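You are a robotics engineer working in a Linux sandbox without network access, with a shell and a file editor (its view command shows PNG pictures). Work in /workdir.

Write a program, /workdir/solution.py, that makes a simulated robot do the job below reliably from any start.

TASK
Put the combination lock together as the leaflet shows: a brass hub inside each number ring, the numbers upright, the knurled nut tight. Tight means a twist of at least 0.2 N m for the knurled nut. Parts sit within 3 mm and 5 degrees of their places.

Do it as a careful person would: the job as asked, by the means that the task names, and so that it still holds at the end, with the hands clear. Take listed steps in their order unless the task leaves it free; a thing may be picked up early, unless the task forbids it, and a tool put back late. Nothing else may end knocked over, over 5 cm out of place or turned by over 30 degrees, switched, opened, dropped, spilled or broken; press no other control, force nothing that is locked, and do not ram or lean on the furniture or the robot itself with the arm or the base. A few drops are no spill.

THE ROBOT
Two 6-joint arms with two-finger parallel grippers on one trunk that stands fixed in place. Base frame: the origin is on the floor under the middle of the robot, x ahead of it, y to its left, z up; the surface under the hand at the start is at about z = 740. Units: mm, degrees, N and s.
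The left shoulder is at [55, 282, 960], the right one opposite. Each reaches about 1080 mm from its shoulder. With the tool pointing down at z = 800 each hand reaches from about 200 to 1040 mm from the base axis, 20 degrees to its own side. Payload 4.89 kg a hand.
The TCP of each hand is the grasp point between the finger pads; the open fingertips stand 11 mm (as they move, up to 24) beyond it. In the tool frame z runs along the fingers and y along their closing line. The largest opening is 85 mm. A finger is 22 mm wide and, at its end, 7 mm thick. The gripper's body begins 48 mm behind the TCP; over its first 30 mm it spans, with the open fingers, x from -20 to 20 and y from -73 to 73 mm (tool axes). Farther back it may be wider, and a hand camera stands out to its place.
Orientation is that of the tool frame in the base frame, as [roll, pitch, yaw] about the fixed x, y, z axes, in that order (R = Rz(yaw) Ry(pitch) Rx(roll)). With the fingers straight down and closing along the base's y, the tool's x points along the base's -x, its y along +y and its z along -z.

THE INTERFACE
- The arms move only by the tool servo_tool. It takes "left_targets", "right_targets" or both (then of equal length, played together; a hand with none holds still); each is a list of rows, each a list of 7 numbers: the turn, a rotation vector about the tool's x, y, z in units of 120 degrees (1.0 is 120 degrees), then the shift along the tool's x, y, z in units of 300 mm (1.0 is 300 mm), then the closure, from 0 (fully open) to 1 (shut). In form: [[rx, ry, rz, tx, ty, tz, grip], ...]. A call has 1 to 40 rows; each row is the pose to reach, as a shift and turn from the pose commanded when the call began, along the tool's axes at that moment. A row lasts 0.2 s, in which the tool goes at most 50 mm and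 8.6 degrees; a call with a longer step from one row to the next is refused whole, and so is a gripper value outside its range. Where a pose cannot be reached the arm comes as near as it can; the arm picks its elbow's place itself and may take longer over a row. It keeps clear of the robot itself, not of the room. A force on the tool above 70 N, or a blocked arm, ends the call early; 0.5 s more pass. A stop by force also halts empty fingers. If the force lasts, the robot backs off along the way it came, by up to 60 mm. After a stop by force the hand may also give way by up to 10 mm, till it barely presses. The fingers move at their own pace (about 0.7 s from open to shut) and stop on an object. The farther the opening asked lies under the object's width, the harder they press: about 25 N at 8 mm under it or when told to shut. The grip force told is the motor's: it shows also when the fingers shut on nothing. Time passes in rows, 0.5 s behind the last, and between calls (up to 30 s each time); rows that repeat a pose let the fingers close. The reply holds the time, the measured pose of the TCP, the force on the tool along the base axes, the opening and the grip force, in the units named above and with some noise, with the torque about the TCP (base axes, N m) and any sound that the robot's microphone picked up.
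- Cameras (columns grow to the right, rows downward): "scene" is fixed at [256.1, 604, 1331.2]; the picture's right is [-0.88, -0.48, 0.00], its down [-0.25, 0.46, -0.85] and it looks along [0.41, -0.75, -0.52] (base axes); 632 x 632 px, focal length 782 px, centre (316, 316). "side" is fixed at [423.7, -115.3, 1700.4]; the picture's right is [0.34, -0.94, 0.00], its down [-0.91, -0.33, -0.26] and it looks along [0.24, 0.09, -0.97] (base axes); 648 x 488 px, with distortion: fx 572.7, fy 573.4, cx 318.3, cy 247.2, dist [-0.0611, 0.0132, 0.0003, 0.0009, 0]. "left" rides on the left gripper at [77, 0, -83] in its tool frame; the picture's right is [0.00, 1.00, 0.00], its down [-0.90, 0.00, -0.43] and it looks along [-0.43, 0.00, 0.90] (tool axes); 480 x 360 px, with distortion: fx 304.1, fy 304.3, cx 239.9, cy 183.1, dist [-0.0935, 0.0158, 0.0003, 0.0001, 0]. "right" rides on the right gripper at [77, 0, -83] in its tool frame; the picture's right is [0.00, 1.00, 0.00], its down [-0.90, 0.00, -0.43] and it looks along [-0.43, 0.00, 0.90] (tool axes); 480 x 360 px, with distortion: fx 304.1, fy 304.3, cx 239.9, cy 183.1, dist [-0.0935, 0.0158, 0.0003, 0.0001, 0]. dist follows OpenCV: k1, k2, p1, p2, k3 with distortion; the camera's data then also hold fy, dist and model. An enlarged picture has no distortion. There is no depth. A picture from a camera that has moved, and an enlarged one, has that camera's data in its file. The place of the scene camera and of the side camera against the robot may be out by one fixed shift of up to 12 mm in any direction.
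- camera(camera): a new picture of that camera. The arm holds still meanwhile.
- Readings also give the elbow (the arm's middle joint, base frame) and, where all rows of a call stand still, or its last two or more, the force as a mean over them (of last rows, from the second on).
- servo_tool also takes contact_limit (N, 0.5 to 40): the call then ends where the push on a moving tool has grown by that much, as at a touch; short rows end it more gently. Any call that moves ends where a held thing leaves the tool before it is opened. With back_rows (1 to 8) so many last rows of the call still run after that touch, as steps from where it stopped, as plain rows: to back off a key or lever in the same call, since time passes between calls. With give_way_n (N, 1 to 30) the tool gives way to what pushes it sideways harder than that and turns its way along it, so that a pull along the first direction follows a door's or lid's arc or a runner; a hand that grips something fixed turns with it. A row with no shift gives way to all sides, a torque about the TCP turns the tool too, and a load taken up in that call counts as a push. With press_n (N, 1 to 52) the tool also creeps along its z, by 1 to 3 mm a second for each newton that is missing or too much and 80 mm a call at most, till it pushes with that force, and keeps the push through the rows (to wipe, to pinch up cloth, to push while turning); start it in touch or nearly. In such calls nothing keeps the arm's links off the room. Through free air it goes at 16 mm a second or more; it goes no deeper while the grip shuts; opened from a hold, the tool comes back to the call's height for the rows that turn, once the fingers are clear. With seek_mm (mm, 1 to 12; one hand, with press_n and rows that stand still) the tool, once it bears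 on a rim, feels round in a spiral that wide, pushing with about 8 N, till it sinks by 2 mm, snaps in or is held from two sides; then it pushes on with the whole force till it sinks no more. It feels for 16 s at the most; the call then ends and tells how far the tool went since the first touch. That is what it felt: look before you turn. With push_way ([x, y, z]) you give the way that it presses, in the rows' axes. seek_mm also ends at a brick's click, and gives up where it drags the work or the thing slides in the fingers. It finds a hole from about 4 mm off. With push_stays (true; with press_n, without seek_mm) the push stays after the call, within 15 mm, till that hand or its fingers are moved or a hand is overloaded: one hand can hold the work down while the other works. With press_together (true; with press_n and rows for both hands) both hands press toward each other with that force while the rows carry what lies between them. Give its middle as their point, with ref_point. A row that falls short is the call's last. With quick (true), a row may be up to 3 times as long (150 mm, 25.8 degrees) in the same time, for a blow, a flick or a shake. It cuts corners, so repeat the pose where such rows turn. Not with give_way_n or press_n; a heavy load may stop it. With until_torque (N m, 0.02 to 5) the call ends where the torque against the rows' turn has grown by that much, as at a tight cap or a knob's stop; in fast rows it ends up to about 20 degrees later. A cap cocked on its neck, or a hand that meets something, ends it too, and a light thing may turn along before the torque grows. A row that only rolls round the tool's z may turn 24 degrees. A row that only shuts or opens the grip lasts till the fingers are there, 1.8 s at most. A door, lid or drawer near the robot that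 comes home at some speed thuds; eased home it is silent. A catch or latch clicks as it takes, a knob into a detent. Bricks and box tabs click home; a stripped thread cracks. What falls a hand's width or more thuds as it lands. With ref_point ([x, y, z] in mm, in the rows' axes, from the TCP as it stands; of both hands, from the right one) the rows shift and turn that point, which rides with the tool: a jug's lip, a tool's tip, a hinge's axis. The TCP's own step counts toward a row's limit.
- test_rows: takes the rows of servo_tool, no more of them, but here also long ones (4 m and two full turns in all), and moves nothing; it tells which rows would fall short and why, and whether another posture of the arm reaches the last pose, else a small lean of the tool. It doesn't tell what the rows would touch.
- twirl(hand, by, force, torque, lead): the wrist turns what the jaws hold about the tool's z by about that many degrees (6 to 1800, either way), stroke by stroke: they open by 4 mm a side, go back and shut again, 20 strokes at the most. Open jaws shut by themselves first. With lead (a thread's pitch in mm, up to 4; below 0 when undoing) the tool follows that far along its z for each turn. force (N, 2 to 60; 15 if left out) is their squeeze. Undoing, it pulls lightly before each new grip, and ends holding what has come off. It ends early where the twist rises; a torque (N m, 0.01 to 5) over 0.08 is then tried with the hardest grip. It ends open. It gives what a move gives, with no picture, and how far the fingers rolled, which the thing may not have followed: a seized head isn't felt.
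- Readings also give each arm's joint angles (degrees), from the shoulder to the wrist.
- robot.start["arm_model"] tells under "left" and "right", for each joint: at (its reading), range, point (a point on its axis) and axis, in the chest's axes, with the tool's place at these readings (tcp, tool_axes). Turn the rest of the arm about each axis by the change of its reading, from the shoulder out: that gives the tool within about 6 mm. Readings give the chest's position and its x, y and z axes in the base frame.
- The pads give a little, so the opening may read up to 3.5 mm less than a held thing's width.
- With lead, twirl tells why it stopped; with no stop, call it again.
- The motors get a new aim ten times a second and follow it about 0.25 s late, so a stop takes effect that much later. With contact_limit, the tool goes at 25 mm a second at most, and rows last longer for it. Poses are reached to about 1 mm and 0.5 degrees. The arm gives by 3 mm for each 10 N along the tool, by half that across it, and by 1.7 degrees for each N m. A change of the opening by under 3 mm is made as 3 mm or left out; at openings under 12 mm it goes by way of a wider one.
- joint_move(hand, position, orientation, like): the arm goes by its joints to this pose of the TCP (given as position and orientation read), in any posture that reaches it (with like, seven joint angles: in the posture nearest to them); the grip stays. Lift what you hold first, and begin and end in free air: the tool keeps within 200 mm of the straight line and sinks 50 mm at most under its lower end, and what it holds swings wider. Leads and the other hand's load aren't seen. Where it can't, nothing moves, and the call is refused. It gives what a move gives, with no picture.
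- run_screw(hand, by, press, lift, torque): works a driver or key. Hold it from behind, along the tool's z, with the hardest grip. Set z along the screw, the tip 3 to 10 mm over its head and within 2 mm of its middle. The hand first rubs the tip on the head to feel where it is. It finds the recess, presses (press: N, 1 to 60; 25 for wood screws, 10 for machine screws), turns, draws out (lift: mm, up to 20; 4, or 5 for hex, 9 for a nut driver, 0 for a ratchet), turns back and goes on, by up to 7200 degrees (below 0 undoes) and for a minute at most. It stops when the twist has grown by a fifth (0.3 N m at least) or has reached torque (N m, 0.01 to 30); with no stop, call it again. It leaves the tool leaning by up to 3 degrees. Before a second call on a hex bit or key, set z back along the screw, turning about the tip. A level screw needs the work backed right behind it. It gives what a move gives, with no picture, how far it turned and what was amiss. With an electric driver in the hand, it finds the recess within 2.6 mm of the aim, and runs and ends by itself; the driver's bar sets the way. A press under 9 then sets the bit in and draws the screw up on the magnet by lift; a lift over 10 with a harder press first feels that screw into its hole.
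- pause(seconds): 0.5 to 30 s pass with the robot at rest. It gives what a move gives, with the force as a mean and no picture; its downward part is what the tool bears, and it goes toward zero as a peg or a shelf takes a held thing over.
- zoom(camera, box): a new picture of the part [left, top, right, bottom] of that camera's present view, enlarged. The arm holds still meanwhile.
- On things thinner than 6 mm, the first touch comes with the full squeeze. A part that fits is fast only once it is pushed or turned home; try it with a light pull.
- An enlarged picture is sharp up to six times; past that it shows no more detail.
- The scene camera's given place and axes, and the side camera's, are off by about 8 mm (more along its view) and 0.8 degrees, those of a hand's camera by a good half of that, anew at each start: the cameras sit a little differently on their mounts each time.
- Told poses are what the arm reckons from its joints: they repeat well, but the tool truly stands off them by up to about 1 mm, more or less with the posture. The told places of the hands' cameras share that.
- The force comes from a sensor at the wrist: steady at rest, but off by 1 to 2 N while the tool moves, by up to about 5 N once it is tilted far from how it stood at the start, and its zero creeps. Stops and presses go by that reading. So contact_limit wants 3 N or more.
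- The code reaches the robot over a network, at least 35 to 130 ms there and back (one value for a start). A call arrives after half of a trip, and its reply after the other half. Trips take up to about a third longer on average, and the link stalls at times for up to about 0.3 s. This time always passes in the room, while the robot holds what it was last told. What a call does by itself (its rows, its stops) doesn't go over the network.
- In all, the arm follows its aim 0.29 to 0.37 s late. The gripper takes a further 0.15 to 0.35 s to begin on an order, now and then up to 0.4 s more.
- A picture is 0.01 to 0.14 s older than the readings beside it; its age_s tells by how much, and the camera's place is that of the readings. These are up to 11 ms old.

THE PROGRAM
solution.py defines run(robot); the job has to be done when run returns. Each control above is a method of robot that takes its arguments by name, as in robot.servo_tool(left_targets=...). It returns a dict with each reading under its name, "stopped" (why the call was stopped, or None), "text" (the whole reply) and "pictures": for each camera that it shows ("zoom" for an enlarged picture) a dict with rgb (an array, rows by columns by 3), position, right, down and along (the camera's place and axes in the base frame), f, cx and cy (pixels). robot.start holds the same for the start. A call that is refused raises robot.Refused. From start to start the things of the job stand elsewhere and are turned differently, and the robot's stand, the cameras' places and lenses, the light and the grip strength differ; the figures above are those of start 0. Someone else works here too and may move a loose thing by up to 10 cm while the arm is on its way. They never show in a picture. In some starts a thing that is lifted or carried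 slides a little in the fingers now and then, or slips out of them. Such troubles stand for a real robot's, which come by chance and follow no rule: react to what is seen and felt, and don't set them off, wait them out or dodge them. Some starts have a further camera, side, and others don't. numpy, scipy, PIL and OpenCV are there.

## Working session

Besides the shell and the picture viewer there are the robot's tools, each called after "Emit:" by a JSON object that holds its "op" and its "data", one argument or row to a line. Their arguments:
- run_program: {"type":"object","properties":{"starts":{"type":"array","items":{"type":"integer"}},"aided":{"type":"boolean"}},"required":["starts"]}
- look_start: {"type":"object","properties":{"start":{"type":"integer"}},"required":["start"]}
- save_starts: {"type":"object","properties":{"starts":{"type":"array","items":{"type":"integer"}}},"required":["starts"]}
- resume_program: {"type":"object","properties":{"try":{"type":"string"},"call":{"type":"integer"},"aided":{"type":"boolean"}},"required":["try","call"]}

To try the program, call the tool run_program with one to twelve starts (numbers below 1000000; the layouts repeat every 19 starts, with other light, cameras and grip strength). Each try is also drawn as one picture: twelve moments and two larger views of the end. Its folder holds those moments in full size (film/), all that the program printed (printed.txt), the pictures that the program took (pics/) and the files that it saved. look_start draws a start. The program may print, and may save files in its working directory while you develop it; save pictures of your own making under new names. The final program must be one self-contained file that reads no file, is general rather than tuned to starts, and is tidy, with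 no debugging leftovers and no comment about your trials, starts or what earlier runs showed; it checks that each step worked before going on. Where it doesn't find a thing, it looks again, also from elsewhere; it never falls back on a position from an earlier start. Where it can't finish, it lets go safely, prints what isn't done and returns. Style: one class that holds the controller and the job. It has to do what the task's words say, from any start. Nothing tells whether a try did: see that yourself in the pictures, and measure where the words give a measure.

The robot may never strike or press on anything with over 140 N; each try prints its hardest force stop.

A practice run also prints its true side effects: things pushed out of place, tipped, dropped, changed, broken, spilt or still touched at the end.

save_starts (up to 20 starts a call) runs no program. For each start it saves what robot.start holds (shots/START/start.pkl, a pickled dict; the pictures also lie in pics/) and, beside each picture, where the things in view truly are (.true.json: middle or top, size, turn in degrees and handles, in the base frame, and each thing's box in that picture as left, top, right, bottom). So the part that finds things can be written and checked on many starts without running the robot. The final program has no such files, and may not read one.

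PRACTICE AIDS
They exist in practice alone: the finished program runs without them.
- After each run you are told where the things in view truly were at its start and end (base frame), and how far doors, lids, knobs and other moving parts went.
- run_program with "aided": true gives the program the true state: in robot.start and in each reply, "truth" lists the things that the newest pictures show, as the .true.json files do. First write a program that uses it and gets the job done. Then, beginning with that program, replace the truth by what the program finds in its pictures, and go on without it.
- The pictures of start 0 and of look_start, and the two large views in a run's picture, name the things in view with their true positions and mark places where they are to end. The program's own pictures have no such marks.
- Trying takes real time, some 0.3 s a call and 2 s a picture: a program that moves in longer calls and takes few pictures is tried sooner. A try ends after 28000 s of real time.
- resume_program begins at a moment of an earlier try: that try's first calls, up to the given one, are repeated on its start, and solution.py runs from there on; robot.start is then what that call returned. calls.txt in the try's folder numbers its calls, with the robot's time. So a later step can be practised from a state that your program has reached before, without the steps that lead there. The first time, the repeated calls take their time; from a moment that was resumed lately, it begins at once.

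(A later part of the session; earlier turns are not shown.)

```bash
cd /workdir && ls dev && wc -l dev/main.py dev/main_v4.py && diff dev/main_v4.py dev/main.py; cat /tmp/t1.py
```

```text
base.py
ed.py
faults.py
g2.py
g3.py
g4.py
g5.py
g6.py
geo.py
hooks.py
idshow.py
idtest.py
idtest2.py
main.py
main_v1.py
main_v2.py
main_v3.py
main_v4.py
mont.py
off.py
rec.py
stack.py
summ.py
toss.py
vis.py
zl.py
  1231 dev/main.py
  1196 dev/main_v4.py
  2427 total
109a110,114
>     def top_in_hand(kind, axis):
>         """A part's upward axis in the tool frame: toward the palm, if either way up will do."""
>         return -axis if kind not in ONE_WAY_UP and axis[2] > 0 else axis
> 
>     @staticmethod
207c212
<     def view(self, point, height, yaw=0.0):
---
>     def view(self, point, height, yaw=0.0, least_lean=0):
209c214
<         for lean, hand in product((0, 10, 20, 30), self.hands_for(point)):
---
>         for lean, hand in product(range(least_lean, 31, 10), self.hands_for(point)):
580a586,590
>     def facing(self, part):
>         """The yaw from which a hand's camera sees a face of the part."""
>         heading = np.degrees(np.arctan2(part.axis[1], part.axis[0]))
>         return (heading + 90) % 180 - 90 if self.on_edge(part) else 0.0
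> 
618c628
<         if not part or part.score < FAIR_FIT or (self.on_edge(part) and not self.confirm(part, yaw)):
---
>         if not part or not (self.confirm(part, yaw) if self.on_edge(part) else part.score > FAIR_FIT):
624,627c634,636
<         """Looks from another side, since straight edges can pass for a part that stands on edge."""
<         heading = np.degrees(np.arctan2(part.axis[1], part.axis[0]))
<         facing = (heading + 90) % 180 - 90
<         hand = self.view(part.centre, 150, facing if abs(facing - yaw) > 40 else yaw - np.copysign(45, yaw))
---
>         """Looks aslant from another side, since straight edges can pass for a part that stands on edge."""
>         facing = self.facing(part)
>         hand = self.view(part.centre, 170, facing if abs(facing - yaw) > 30 else yaw - np.copysign(35, yaw), 20)
629c638
<                                    part.centre, [part.axis], 4, enough=FAIR_FIT)
---
>                                    part.centre, [part.axis], 6, enough=FAIR_FIT)
681c690
<                 self.examine(part.centre)
---
>                 self.examine(part.centre, self.facing(part))
770,771c779,782
<         if kind not in ONE_WAY_UP and axis[2] < 0:
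<             axis = -axis
---
> 
>         def lean_left(yaw, lean):
>             return self.lean_for(self.top_in_hand(kind, axis @ self.down(yaw, lean)))
> 
775,780c786,787
<             aligned = -self.lean_for(axis @ self.down(yaw))
<             leans = {*np.arange(-MAX_LEAN, MAX_LEAN + 1, 7.5), np.clip(aligned, -MAX_LEAN, MAX_LEAN)}
<             for lean, offset, slack in product(leans, (0, -2, 2, -4, 4, -6, 6, -8, 8), SLACK_COSTS):
<                 askew = abs(self.lean_for(axis @ self.down(yaw, lean)))
<                 cost = askew / (3 if kind == "nut" else 10) + abs(offset) / 3 + abs(yaw) / 100
<                 cost += SLACK_COSTS[slack]
---
>             for lean in {*np.arange(-MAX_LEAN, MAX_LEAN + 1, 7.5), np.clip(-lean_left(yaw, 0), -MAX_LEAN, MAX_LEAN)}:
>                 cost = abs(lean_left(yaw, lean)) / (3 if kind == "nut" else 10) + (abs(yaw) - lean) / 100
782c789,790
<                 options.append((cost, yaw, lean, offset, slack))
---
>                 options += [(cost + abs(offset) / 3 + SLACK_COSTS[slack], yaw, lean, offset, slack)
>                             for offset, slack in product(range(-8, 9, 2), SLACK_COSTS)]
793c801
<             serving = [hand for hand in hands if self.serves(hand, self.lean_for(axis @ axes))]
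---
>             serving = [hand for hand in hands if self.serves(hand, lean_left(yaw, lean))]
839c847,848
<             sides = filter(None, (self.view(part.centre, 150, yaw) for yaw in (90, -90)))
---
>             yaws = [self.facing(part)] if self.on_edge(part) else [90, -90]
>             sides = filter(None, (self.view(part.centre, 150, yaw) for yaw in yaws))
850,863c859,875
<     def slide_to_edge(self, hand, part):
<         """Pushes a flat washer till it leans on an edge of the board, so the fingers get down beside it."""
<         radius, place = SHAPES[part.kind][0], self.on_board(part.centre)
<         body, tip = self.hand_points(FORK_OPENING / 2), self.fingertip(FORK_OPENING)
<         level = self.from_board(*place, self.board_z(hand) + tip)
<         ways = sorted((abs(way) @ BOARD_SIZE / 2 - way @ place, *self.board_axes @ way)
<                       for way in np.vstack([np.eye(2), -np.eye(2)]))
<         for (to_edge, x, y), half_turn in product(ways, (0, -180, 180)):
<             way, yaw = np.array([x, y, 0]), np.degrees(np.arctan2(y, x)) + half_turn
<             axes = self.down(yaw)
<             path = level + np.linspace(-radius - 14, to_edge - 15, 30)[:, None] * way
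<             if (ways[0][0] > 0 and abs(yaw) < MAX_YAW
<                     and self.relief(path + (radius + 14) * way, radius - 2, part).max() <= 0
<                     and all(self.lowest(body, position, axes, 1.2, part) < tip + 0.1
---
>     def plan_push(self, part, way, distance, opening):
>         """The hand, its axes and its path to push a part along the bench, or None.
> 
>         Parted fingers push with the fork between them, shut ones with a finger's flat back.
>         """
>         radius, heading = SHAPES[part.kind][0], np.degrees(np.arctan2(way[1], way[0]))
>         body, tip = self.hand_points(opening / 2), self.fingertip(opening)
>         track = part.centre + np.linspace(18, max(distance, 18), 20)[:, None] * way
>         line = part.centre + np.linspace(-radius - 14, distance - radius - 7, 30)[:, None] * way
>         yaws, asides = ((0, -180, 180), (0,)) if opening else ((-90, 90), (0, -9, 9))
>         for yaw, aside, hand in product(np.add(heading, yaws), asides, self.hands_for(part.centre)):
>             axes, path = self.down(yaw), line + aside * np.cross(UP, way)
>             floor = self.lowest(body, path[0], axes, 1.0, part)
>             path[:, 2] = self.board_z(hand) + floor
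>             if (abs(yaw) < MAX_YAW and abs(path[0, 2] - tip - part.centre[2] + self.half_height(part)) < 4.5
>                     and self.relief(track, radius - 4, part).max() < floor - tip + 0.1
>                     and all(self.lowest(body, position, axes, 1.0, part) < floor + 0.1
865,866c877,883
<                 break
<         else:
---
>                 return hand, axes, path
>         return None
> 
>     def push(self, part, way, distance, opening=0.0):
>         """Pushes a part with the fingertips and finds it again. Returns False if they have no room."""
>         plan = self.plan_push(part, way, distance, opening)
>         if not plan:
867a885
>         hand, axes, path = plan
869c887
<         self.opening[hand] = FORK_OPENING
---
>         self.opening[hand] = opening
872,874c890,892
<         gliding = (self.aim[hand][0][2] - level[2] + 0.6) * UP
<         self.move(hand, path[0] + gliding)
<         self.move(hand, path[-1] + gliding, step=7, contact_limit=6)
---
>         path[:, 2] = self.aim[hand][0][2] + 0.6
>         self.move(hand, path[0])
>         self.move(hand, path[-1], step=7, contact_limit=6)
876c894
<         self.examine(level + (to_edge + 8) * way - tip * UP)
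---
>         self.examine(part.centre + distance * way)
878a897,914
>     def slide_to_edge(self, part):
>         """Pushes a flat washer till it leans on an edge of the board, so the fingers get down beside it."""
>         place = self.on_board(part.centre)
>         ways = sorted((abs(way) @ BOARD_SIZE / 2 - way @ place, *self.board_axes @ way, 0)
>                       for way in np.vstack([np.eye(2), -np.eye(2)]))
>         return ways[0][0] > 0 and any(self.push(part, np.array(way), to_edge + 8, FORK_OPENING)
>                                       for to_edge, *way in ways)
> 
>     def push_clear(self, part):
>         """Pushes a part that is hemmed in to a place with room round it, on the board if it can."""
>         options = []
>         for distance, heading in product((45, 70, 95), np.radians(np.arange(0, 360, 30))):
>             way = np.append(self.board_axes @ [np.cos(heading), np.sin(heading)], 0)
>             goal = part.centre[None] + distance * way
>             if self.relief(goal, SHAPES[part.kind][0] + 22, part)[0] <= 0:
>                 options.append((self.relief(goal, -20, part)[0] < 0, distance, *way))
>         return any(self.push(part, np.array(way), distance) for _, distance, *way in sorted(options))
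> 
891c927
<                 self.examine(part.centre)
---
>                 self.examine(part.centre, self.facing(part))
892a929,930
>         if not plan and any(map(self.push_clear, self.loose(kind))):
>             raise RuntimeError(f"the {kind} was hemmed in and was pushed clear")
899c937
<         if plan.touch_down and self.slide_to_edge(hand, part):
---
>         if plan.touch_down and self.slide_to_edge(part):
918c956
<         self.held = SimpleNamespace(kind=kind, hand=hand, axis=part.axis @ axes,
---
>         self.held = SimpleNamespace(kind=kind, hand=hand, axis=self.top_in_hand(kind, part.axis @ axes),
938,942c976,977
<                 if held.kind == "ring":
<                     fit.axis = self.read_numbers(picture, fit)
<                 elif held.kind not in ONE_WAY_UP and fit.axis @ axes[:, 2] > 0:
<                     fit.axis = -fit.axis
<                 held.centre, held.axis = (fit.centre - position) @ axes, fit.axis @ axes
---
>                 axis = self.read_numbers(picture, fit) if held.kind == "ring" else fit.axis
>                 held.centre, held.axis = (fit.centre - position) @ axes, self.top_in_hand(held.kind, axis @ axes)
import sys,glob,pickle,time,numpy as np
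sys.path.insert(0,'/workdir/dev'); from main import *
np.set_printoptions(precision=1,suppress=True)
class T(LockAssembler):
    def push(s,part,way,distance,opening=0.0):
        p=s.plan_push(part,way,distance,opening)
        if p: print('   push',p[0],'way',way,'dist',distance,'yaw',np.degrees(np.arctan2(-p[1][0,1],p[1][1,1])).round(),'from',s.on_board(p[2][0]),p[2][0][2].round(1),'to',s.on_board(p[2][-1]))
        return bool(p)
def load(d):
    f=sorted(glob.glob(f'/workdir/runs/{d}/state*.pkl'),key=lambda f:int(f.split('state')[-1][:-4]))[-1]
    s=T.__new__(T); vars(s).update(pickle.load(open(f,'rb'))); s.held=None; return s
def mk(s,kind,x,y,axis):
    p=SimpleNamespace(kind=kind,axis=s.unit(np.array(axis,float)),centre=s.from_board(x,y,0),score=1); p.centre[2]=s.board_z('left')+s.half_height(p); return p
s=load('019_start8'); s.parts=[]
for kind,x,y,axis in [('washer',53,-8,UP),('hub',67,25,[.68,-.73,0]),('hub',74,18,[.07,-1,0]),('hub',48,22,UP),('hub',43,-25,[1,0,0]),('ring',55,0,UP),('ring',44,-34,[1,0,0]),('ring',0,44,[0,1,0]),('collar',-44,0,[1,0,0]),('hub',0,48,[1,0,0]),('washer',0,54,UP),('washer',-54,0,UP)]:
    p=mk(s,kind,x,y,axis); s.parts=[p]; t=time.time(); g=s.plan_grasp(p); t1=time.time()
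    print(kind,x,y,axis,'grasp',g and (round(g.cost,1),round(g.yaw),g.lean,g.touch_down),f'{t1-t:.1f}s')
    if not g: print('   clear',s.push_clear(p),f'{time.time()-t1:.1f}s')
    elif g.touch_down: print('   slide',s.slide_to_edge(p),f'{time.time()-t1:.1f}s')
```

```bash
cd /workdir && sed -n 1,420p dev/main.py
```

```text
"""Puts the combination lock together: four hubs and rings, washer, collar and knurled nut.

Every part, and the barrel too, is a turned shape. Its outline is fitted to the edges in
enlarged hand-camera pictures, which gives its place on the bench, in the fingers and on
the spindle. Units are mm, degrees, N and N m.
"""
from functools import lru_cache
from itertools import product
from types import SimpleNamespace

import cv2
import numpy as np
from scipy.ndimage import gaussian_filter1d, map_coordinates
from scipy.optimize import least_squares
from scipy.spatial import cKDTree
from scipy.spatial.transform import Rotation

UP = np.array([0.0, 0.0, 1.0])
HANDS = {"left": 1, "right": -1}

# Outer radius, outer and inner radius of the flat face, bore radius, height.
SHAPES = {
    "hub": (10.4, 9.5, 7.15, 6.37, 11.0),
    "ring": (18.0, 17.2, 11.95, 10.95, 11.0),
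    "washer": (16.33, 16.33, 6.74, 6.74, 1.9),
    "collar": (18.0, 17.2, 7.42, 6.4, 12.0),
    "nut": (13.9, 13.0, 6.12, 5.3, 14.0),
}
# The leaflet's order, with the height of each part's seat over the barrel's shoulder.
STEPS = [(kind, 11.0 * level) for level in range(4) for kind in ("hub", "ring")]
STEPS += [("washer", 44.0), ("collar", 46.0), ("nut", 58.0)]
ONE_WAY_UP = ("ring", "nut")

SPINDLE_LENGTH = 69.0
BOARD_SIZE = np.array([240.0, 540.0])
BOARD_THICKNESS = 9.0
TIP_OVER_BOARD = 118.5
TABLE_Z = 740.0
LEAFLET_WIDTH, LEAFLET_DEPTH, LEAFLET_HEIGHT = 420.0, 193.0, 265.0
THREAD_PITCH = 1.5
NUT_TORQUE = 0.36

FULL_OPENING = 85.0
FINGER_ROOM = 9.0
FORK_OPENING = 16.0
MAX_LEAN, MAX_YAW = 45.0, 112.0
NEAREST_X = 270.0
# What it costs a grasp to keep only so many times the hand's least clearance.
SLACK_COSTS = {2.5: 0.0, 1.2: 1.0, 0.5: 4.0}
FAINT_FIT, POOR_FIT, FAIR_FIT, SURE_FIT = 0.18, 0.34, 0.42, 0.58
ATTEMPTS, PATIENCE_S = 16, 1500.0
TROUBLES = (RuntimeError, ValueError, cv2.error)


class LockAssembler:
    """The controller of both arms and the job that they do."""

    def __init__(self, robot):
        self.robot = robot
        self.reading = dict(robot.start)
        self.aim = {hand: self.pose(hand) for hand in HANDS}
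        self.opening = {hand: FULL_OPENING for hand in HANDS}
        self.lens = {hand: self.read_lens(hand) for hand in HANDS}
        self.mount = {hand: np.zeros(6) for hand in HANDS}
        self.active = None
        self.held = None
        self.tip = None
        self.tip_z = {hand: TABLE_Z + BOARD_THICKNESS + TIP_OVER_BOARD for hand in HANDS}
        self.board_axes = np.eye(2)
        self.leaflet = None
        self.washer_bar = None
        self.parts = []
        self.bad_grasps = []
        self.done = 0
        self.maybe_on_spindle = False

    # ------------------------------------------------------------------ geometry

    @staticmethod
    def unit(v):
        return v / np.linalg.norm(v, axis=-1, keepdims=True)

    @staticmethod
    def turn(rotvec):
        return Rotation.from_rotvec(rotvec, degrees=True).as_matrix()

    @staticmethod
    def rotvec(matrix):
        return Rotation.from_matrix(matrix).as_rotvec(degrees=True)

    @staticmethod
    def angle(a, b):
        return np.degrees(np.arccos(np.clip(a @ b, -1, 1)))

    def frame(self, axis):
        """Axes whose third one is the given direction."""
        x = self.unit(np.cross([0, 1, 0] if abs(axis[1]) < 0.9 else [1, 0, 0], axis))
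        return np.column_stack([x, np.cross(axis, x), axis])

    def down(self, yaw=0.0, lean=0.0):
        """Tool axes with the fingers down; a positive lean lowers the camera's side."""
        return self.turn(yaw * UP) @ self.turn([0, -lean, 0]) @ np.diag([-1.0, 1.0, -1.0])

    @staticmethod
    def lean_for(axis):
        """The lean of the hand that sets upright an axis given in the tool frame."""
        return np.degrees(np.arctan2(-axis[0], -axis[2]))

    @staticmethod
    def top_in_hand(kind, axis):
        """A part's upward axis in the tool frame: toward the palm, if either way up will do."""
        return -axis if kind not in ONE_WAY_UP and axis[2] > 0 else axis

    @staticmethod
    def fingertip(opening):
        """How far the fingertips stand beyond the TCP."""
        return np.sqrt(57.15 ** 2 - (opening / 2 - 6.1) ** 2) - 33.15

    # -------------------------------------------------------------------- motion

    def call(self, control, **arguments):
        try:
            reply = getattr(self.robot, control)(**arguments)
        except self.robot.Refused as refusal:
            raise RuntimeError(f"{control} was refused: {refusal}") from refusal
        self.reading.update(reply)
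        return reply

    def pose(self, hand):
        axes = Rotation.from_euler("xyz", self.reading[hand + "_orientation"], degrees=True)
        return np.array(self.reading[hand + "_position"], float), axes.as_matrix()

    @staticmethod
    def reaches(hand, position, axes):
        """Whether the arm gets to this pose without stretching its elbow out."""
        wrist = position - 242 * axes[:, 2] - [60, 420 * HANDS[hand], 960]
        out = np.sqrt(max(wrist[:2] @ wrist[:2] - 137 ** 2, 1))
        heading = np.arctan2(wrist[1], wrist[0]) + HANDS[hand] * np.arctan2(137, out)
        link = np.array([-axes[2, 2], axes[:2, 2] @ [np.cos(heading), np.sin(heading)]])
        span = np.linalg.norm([out, wrist[2]] - 100 * link / np.linalg.norm(link))
        return 250 < span < 800

    def gets_down_to(self, hand, position, axes):
        """Whether the arm reaches a pose on the bench and the way down to it."""
        return all(self.reaches(hand, position + lift * UP, axes) for lift in (0, 155))

    def move(self, hand, position, axes=None, step=45.0, **options):
        """Moves in a straight line. Returns True if a touch that was asked for ended it."""
        start, start_axes = self.aim[hand]
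        axes = start_axes if axes is None else axes
        shift = (position - start) @ start_axes
        twist = self.rotvec(start_axes.T @ axes)
        count = np.ceil(max(np.linalg.norm(shift) / step, np.linalg.norm(twist) / 8, 1))
        count = int(min(count, 39))
        closure = float(np.clip(1 - self.opening[hand] / FULL_OPENING, 0, 1))
        rows = [[*(twist * part / 120).tolist(), *(shift * part / 300).tolist(), closure]
                for part in np.minimum(np.arange(1, count + 2) / count, 1)]
        stopped = self.call("servo_tool", **{hand + "_targets": rows}, **options)["stopped"]
        got, got_axes = self.aim[hand] = self.pose(hand)
        if stopped:
            if options and "as was asked" in stopped:
                return True
            raise RuntimeError(stopped)
        miss, tilt = got - position, self.rotvec(axes.T @ got_axes)
        if np.linalg.norm(miss) > 4 or np.linalg.norm(tilt) > 3:
            raise RuntimeError(f"the {hand} arm fell short of its aim")
        # Each move ends a little off at random, so the readings only trim the known aim.
        self.aim[hand] = position + 0.25 * miss, axes @ self.turn(0.25 * tilt)
        return False

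    def set_fingers(self, hand, opening):
        self.opening[hand] = opening
        row = [0.0] * 6 + [float(np.clip(1 - opening / FULL_OPENING, 0, 1))]
        if self.call("servo_tool", **{hand + "_targets": [row] * 2})["stopped"]:
            self.aim[hand] = self.pose(hand)

    def rise(self, hand):
        """Goes straight up until the fingers and what they hold clear the spindle."""
        position = self.aim[hand][0]
        lack = self.tip_z[hand] + 50 - position[2]
        if lack > 3:
            self.move(hand, position + lack * UP, step=25)

    def travel(self, hand, position, axes):
        """Goes up, across and down, with the other hand out of the way."""
        if self.active not in (None, hand):
            self.park(self.active)
        self.active = hand
        self.rise(hand)
        now, now_axes = self.aim[hand]
        joints = self.reading[hand + "_joint angles"]
        yaw = HANDS[hand] * (joints[-1] - joints[0])
        if abs(yaw - np.degrees(np.arctan2(-axes[0, 1], axes[1, 1]))) > 140:
            # The short way round might wind the wrist up to its stop.
            self.move(hand, now, now_axes @ self.turn(np.clip(yaw, -170, 170) * UP))
        lack = max(self.tip_z[hand] + 50 - position[2], 0)
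        self.move(hand, position + lack * UP, axes)
        if lack:
            self.move(hand, position, step=20)

    def park(self, hand):
        self.rise(hand)
        self.move(hand, np.array([430, 470 * HANDS[hand], 1050]), self.down())
        self.active = None

    def hands_for(self, point):
        """The free hands, or the one that holds a part; the handier one first."""
        if self.held:
            return [self.held.hand]
        return sorted(HANDS, key=lambda hand: -HANDS[hand] * point[1] - 60 * (hand == self.active))

    def view(self, point, height, yaw=0.0, least_lean=0):
        """Brings a hand over a point so that its camera sees it. Returns that hand, if any."""
        for lean, hand in product(range(least_lean, 31, 10), self.hands_for(point)):
            axes = self.down(yaw, lean)
            position = point - height * axes[:, 2]
            if self.reaches(hand, position, axes):
                self.travel(hand, position, axes)
                return hand
        return None

    # ------------------------------------------------------------------ pictures

    def read_lens(self, hand):
        """The hand camera's lens and its given place in the tool frame."""
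        picture = self.robot.start["pictures"].get(hand)
        picture = picture or self.call("camera", camera=hand)["pictures"][hand]
        position, axes = self.pose(hand)
        view = np.column_stack([picture[name] for name in ("right", "down", "along")])
        return SimpleNamespace(
            eye=(picture["position"] - position) @ axes, axes=axes.T @ view, f=picture["f"],
            centre=np.array([picture["cx"], picture["cy"]]), bend=picture.get("dist", [0, 0]),
            size=np.array(picture["rgb"].shape[1::-1], float))

    def shoot(self, hand, point, radius):
        """An enlarged picture of what lies within a radius of a point, with its edges."""
        lens, mount = self.lens[hand], self.mount[hand]
        position, axes = self.pose(hand)
        local = (((point - position) @ axes - lens.eye) @ lens.axes - mount[:3]) @ self.turn(mount[3:])
        slope = local[:2] / local[2]
        spread = slope @ slope
        middle = lens.centre + lens.f * slope * (1 + lens.bend[0] * spread + lens.bend[1] * spread ** 2)
        half = lens.size * np.clip(radius * lens.f / local[2] / lens.size[1], 1 / 12, 1 / 2)
        middle = np.clip(middle, half, lens.size - half)
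        box = np.clip([middle - half, middle + half], 0, lens.size).ravel().tolist()
        return self.develop(self.call("zoom", camera=hand, box=box)["pictures"]["zoom"], mount)

    def develop(self, raw, mount):
        given = np.column_stack([raw[name] for name in ("right", "down", "along")])
        given = Rotation.from_matrix(given).as_matrix()
        picture = SimpleNamespace(
            rgb=np.ascontiguousarray(raw["rgb"]), f=raw["f"], centre=np.array([raw["cx"], raw["cy"]]),
            given_eye=np.array(raw["position"], float), given_axes=given,
            eye=raw["position"] + given @ mount[:3], axes=given @ self.turn(mount[3:]))
        picture.edges, picture.normals, picture.contrast = self.find_edges(picture.rgb)
        return picture

    @staticmethod
    def gradient(rgb, blur):
        """The steepest colour channel's gradient, with dark tones stretched."""
        tones = cv2.GaussianBlur(np.sqrt(rgb.astype(np.float32) + 6), (0, 0), blur)
        gx, gy = cv2.Sobel(tones, -1, 1, 0) / 8, cv2.Sobel(tones, -1, 0, 1) / 8
        channel = (gx * gx + gy * gy).argmax(2)[..., None]
        return [np.take_along_axis(g, channel, 2)[..., 0] for g in (gx, gy)]

    def find_edges(self, rgb):
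        """Edge points to a fraction of a pixel, their normals (to the light) and contrast."""
        gx, gy = self.gradient(rgb, 1.0)
        y, x = np.nonzero(cv2.Canny((gx * 1000).astype(np.int16), (gy * 1000).astype(np.int16),
                                    70, 140, L2gradient=True))
        points, normals = np.column_stack([x, y]), self.unit(np.column_stack([gx[y, x], gy[y, x]]))
        before, at, after = [map_coordinates(np.hypot(gx, gy), (points + side * normals).T[::-1], order=1)
                             for side in (-1, 0, 1)]
        peak = (before - after) / (2 * np.minimum(before + after - 2 * at, -1e-6))
        return points + normals * np.clip(peak, -0.7, 0.7)[:, None], normals, at

    @staticmethod
    def project(picture, points):
        local = (points - picture.eye) @ picture.axes
        return local[..., :2] / local[..., 2:] * picture.f + picture.centre

    @staticmethod
    def to_plane(picture, pixels, z):
        rays = np.insert((pixels - picture.centre) / picture.f, 2, 1, axis=-1) @ picture.axes.T
        return picture.eye + rays * (z - picture.eye[2]) / np.minimum(rays[..., 2:], -0.05)

    def flat_edges(self, picture, z):
        """The picture's edges laid on a level plane: places, normals and lengths there."""
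        places = self.to_plane(picture, picture.edges, z)[:, :2]
        along, across = [self.to_plane(picture, picture.edges + step, z)[:, :2] - places
                         for step in (picture.normals[:, ::-1] * [1, -1], picture.normals)]
        normals = self.unit(along[:, ::-1] * [1, -1] + 1e-9)
        normals *= np.sign((normals * across).sum(1))[:, None]
        return places, normals, np.minimum(np.linalg.norm(along, axis=1), 4)

    # ------------------------------------------------------ fitting turned shapes

    @staticmethod
    def part_profile(kind):
        """The corners (radius, height) of a part's section, about its middle."""
        radius, outer, inner, bore, height = SHAPES[kind]
        top = [(bore, height / 2 - (inner - bore)), (inner, height / 2),
               (outer, height / 2), (radius, height / 2 - (radius - outer))]
        return tuple(dict.fromkeys(top + [(r, -z) for r, z in reversed(top)]))

    def barrel_profile(self):
        """The section of as much of the barrel as is still bare, about the spindle's tip."""
        bare = SPINDLE_LENGTH - STEPS[self.done][1] - 11 * (STEPS[self.done][0] == "ring")
        corners = [(0, 0), (4, 0), (4, -1.5), (5, -2.3), (5, -10.5)]
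        if bare > 12:
            corners += [(5.97, -11.8), (5.97, -bare)]
        if not self.done:
            corners += [(18, -bare), (18, -87)]
        return tuple(corners + [(0, corners[-1][1])])

    @staticmethod
    @lru_cache(maxsize=None)
    def solid(profile):
        """A mask of the section's inside, in cells of 0.05 mm, starting 100 mm down."""
        mask = np.zeros((2400, 400), np.uint8)
        cv2.fillPoly(mask, [np.round((np.array(profile) + [0, 100]) * 20).astype(np.int32)], 1)
        return cv2.erode(mask, np.ones((3, 3), np.uint8)) > 0

    def outline(self, picture, profile, centre, axis, count):
        """Points on the shape's visible edges: in space, in pixels, their normals, lengths."""
        axes = self.frame(axis)
        eye = (picture.eye - centre) @ axes
        around = np.linspace(0, 2 * np.pi, count, endpoint=False)
        spokes = np.column_stack([np.cos(around), np.sin(around), 0 * around])
        away, points, steps = np.hypot(*eye[:2]), [], []
        for (r, z), (next_r, next_z) in zip(profile, profile[1:] + profile[:1]):
            if r > 0:
                points.append(r * spokes + z * UP)
                steps.append(np.cross(UP, spokes) * r * 2 * np.pi / count)
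            if r == next_r and z - next_z > 3 and 0 < r < away:
                heights = np.linspace(z, next_z, int((z - next_z) * count / 60))[:, None] * UP
                for side in np.arctan2(eye[1], eye[0]) + np.arccos(r / away) * np.array([-1, 1]):
                    points.append(heights + [r * np.cos(side), r * np.sin(side), 0])
                    steps.append(np.broadcast_to(heights[1] - heights[0], heights.shape))
        points, steps = np.vstack(points), np.vstack(steps)
        rays = points[:, None] + self.unit(eye - points)[:, None] * np.geomspace(0.4, 70, 26)[:, None]
        rows = np.clip(rays[..., 2] * 20 + 2000.5, 0, 2399).astype(int)
        columns = np.minimum(np.hypot(rays[..., 0], rays[..., 1]) * 20 + 0.5, 399).astype(int)
        seen = ~self.solid(profile)[rows, columns].any(1)
        points = centre + points[seen] @ axes.T
        pixels = self.project(picture, points)
        along = self.project(picture, points + steps[seen] @ axes.T) - pixels + 1e-9
        return points, pixels, self.unit(along[:, ::-1] * [1, -1]), np.linalg.norm(along, axis=1)

    @staticmethod
    def doubled(normals):
        """Directions at twice their angle, so that opposite ones count as the same."""
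        x, y = normals.T
        return np.column_stack([x * x - y * y, 2 * x * y])

    def search(self, picture, profile, centre, axes, reach, depths):
        """Slides the outline over the picture; gives (score, centre, axis), best first."""
        distance = np.linalg.norm(centre - picture.eye)
        scale = min(1, 2.6 * distance / picture.f)
        small = SimpleNamespace(eye=picture.eye, axes=picture.axes, f=picture.f * scale,
                                centre=(picture.centre + 0.5) * scale - 0.5)
        gx, gy = self.gradient(cv2.resize(picture.rgb, None, fx=scale, fy=scale,
                                          interpolation=cv2.INTER_AREA), 0.7)
        field = np.dstack([gx * gx - gy * gy, 2 * gx * gy]) / (gx * gx + gy * gy + 0.04)[..., None]
        border, span, found = 500, int(reach * small.f / distance) + 1, []
        field = cv2.copyMakeBorder(cv2.GaussianBlur(field, (0, 0), 0.7), *[border] * 4, cv2.BORDER_CONSTANT)
        for axis, depth in product(axes, depths):
            guess = centre + self.unit(centre - picture.eye) * depth
            _, pixels, normals, lengths = self.outline(small, profile, guess, axis, 120)
            cells = np.round(pixels).astype(int)
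            width, height = np.ptp(cells, axis=0) + 1
            template = np.zeros((height, width, 2), np.float32)
            np.add.at(template, tuple((cells - cells.min(0)).T[::-1]),
                      self.doubled(normals) * lengths[:, None] / lengths.sum())
            x, y = cells.min(0) - span + border
            window = field[max(y, 0):y + height + 2 * span, max(x, 0):x + width + 2 * span]
            if window.shape[:2] == (height + 2 * span, width + 2 * span):
                _, score, _, at = cv2.minMaxLoc(cv2.matchTemplate(window, template, cv2.TM_CCORR))
                size = (guess - picture.eye) @ picture.axes[:, 2] / small.f
                found.append((score, guess + picture.axes[:, :2] @ np.subtract(at, span) * size, axis))
        return sorted(found, key=lambda entry: -entry[0])

    def refine(self, picture, profile, centre, axis, tilt_play):
        """Pulls the outline onto the edges; the score is the share of it that lies on one."""
        first_axis, scale = axis, picture.f / np.linalg.norm(centre - picture.eye)
        for width in (1, 0.8, 0.6, 0.45, 0.35, 0.25, 0.2, 0.15, 0.12, 0.12):
            gate = max(width * scale, 0.9)
            points, pixels, normals, lengths = self.outline(picture, profile, centre, axis, 300)
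            distance, match = cKDTree(np.hstack([pixels, self.doubled(normals) * gate * 1.5])).query(
                np.hstack([picture.edges, self.doubled(picture.normals) * gate * 1.5]),
                distance_upper_bound=gate + 2.5)
            edge = np.flatnonzero(np.isfinite(distance))
            match = match[edge]
            error = ((picture.edges[edge] - pixels[match]) * normals[match]).sum(1)
            keep = (abs(error) < gate) & (abs((picture.normals[edge] * normals[match]).sum(1)) > 0.94)
            if keep.sum() < 20:
                return SimpleNamespace(centre=centre, axis=axis, score=0.0)
            edge, match, error = edge[keep], match[keep], error[keep]
            hinges = self.frame(axis)[:, :2].T
            motions = [*np.eye(3), *(np.cross(hinge, points[match] - centre) for hinge in hinges)]
            slopes = np.column_stack([
                ((self.project(picture, points[match] + 1e-3 * motion) - pixels[match])
                 * normals[match]).sum(1) * 1e3 for motion in motions])
            closeness = 1 - (error / gate) ** 2
            weights = closeness ** 2 * np.minimum(picture.contrast[edge] / 0.4, 1) / (20 * gate)
            stiffness = np.radians(tilt_play) ** -2
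            change = np.linalg.solve(
                slopes.T @ (slopes * weights[:, None]) + np.diag([0.01] * 3 + [stiffness] * 2),
                slopes.T @ (weights * error) + np.r_[0, 0, 0, hinges @ np.cross(axis, first_axis) * stiffness])
            centre = centre + change[:3]
            axis = self.unit(axis + np.cross(change[3:] @ hinges, axis))
        return SimpleNamespace(centre=centre, axis=axis, score=closeness.sum() / lengths.sum())

    def locate(self, picture, profile, centre, axes, reach, depths=(-4, 0, 4), tilt_play=15.0, enough=POOR_FIT):
        """The best fit of a shape near a guess, or None."""
        fits = [self.refine(picture, profile, guess, axis, tilt_play)
                for _, guess, axis in self.search(picture, profile, centre, axes, reach, depths)[:4]]
        best = max(fits, key=lambda fit: fit.score, default=None)
        return best if best and best.score > enough else None
```

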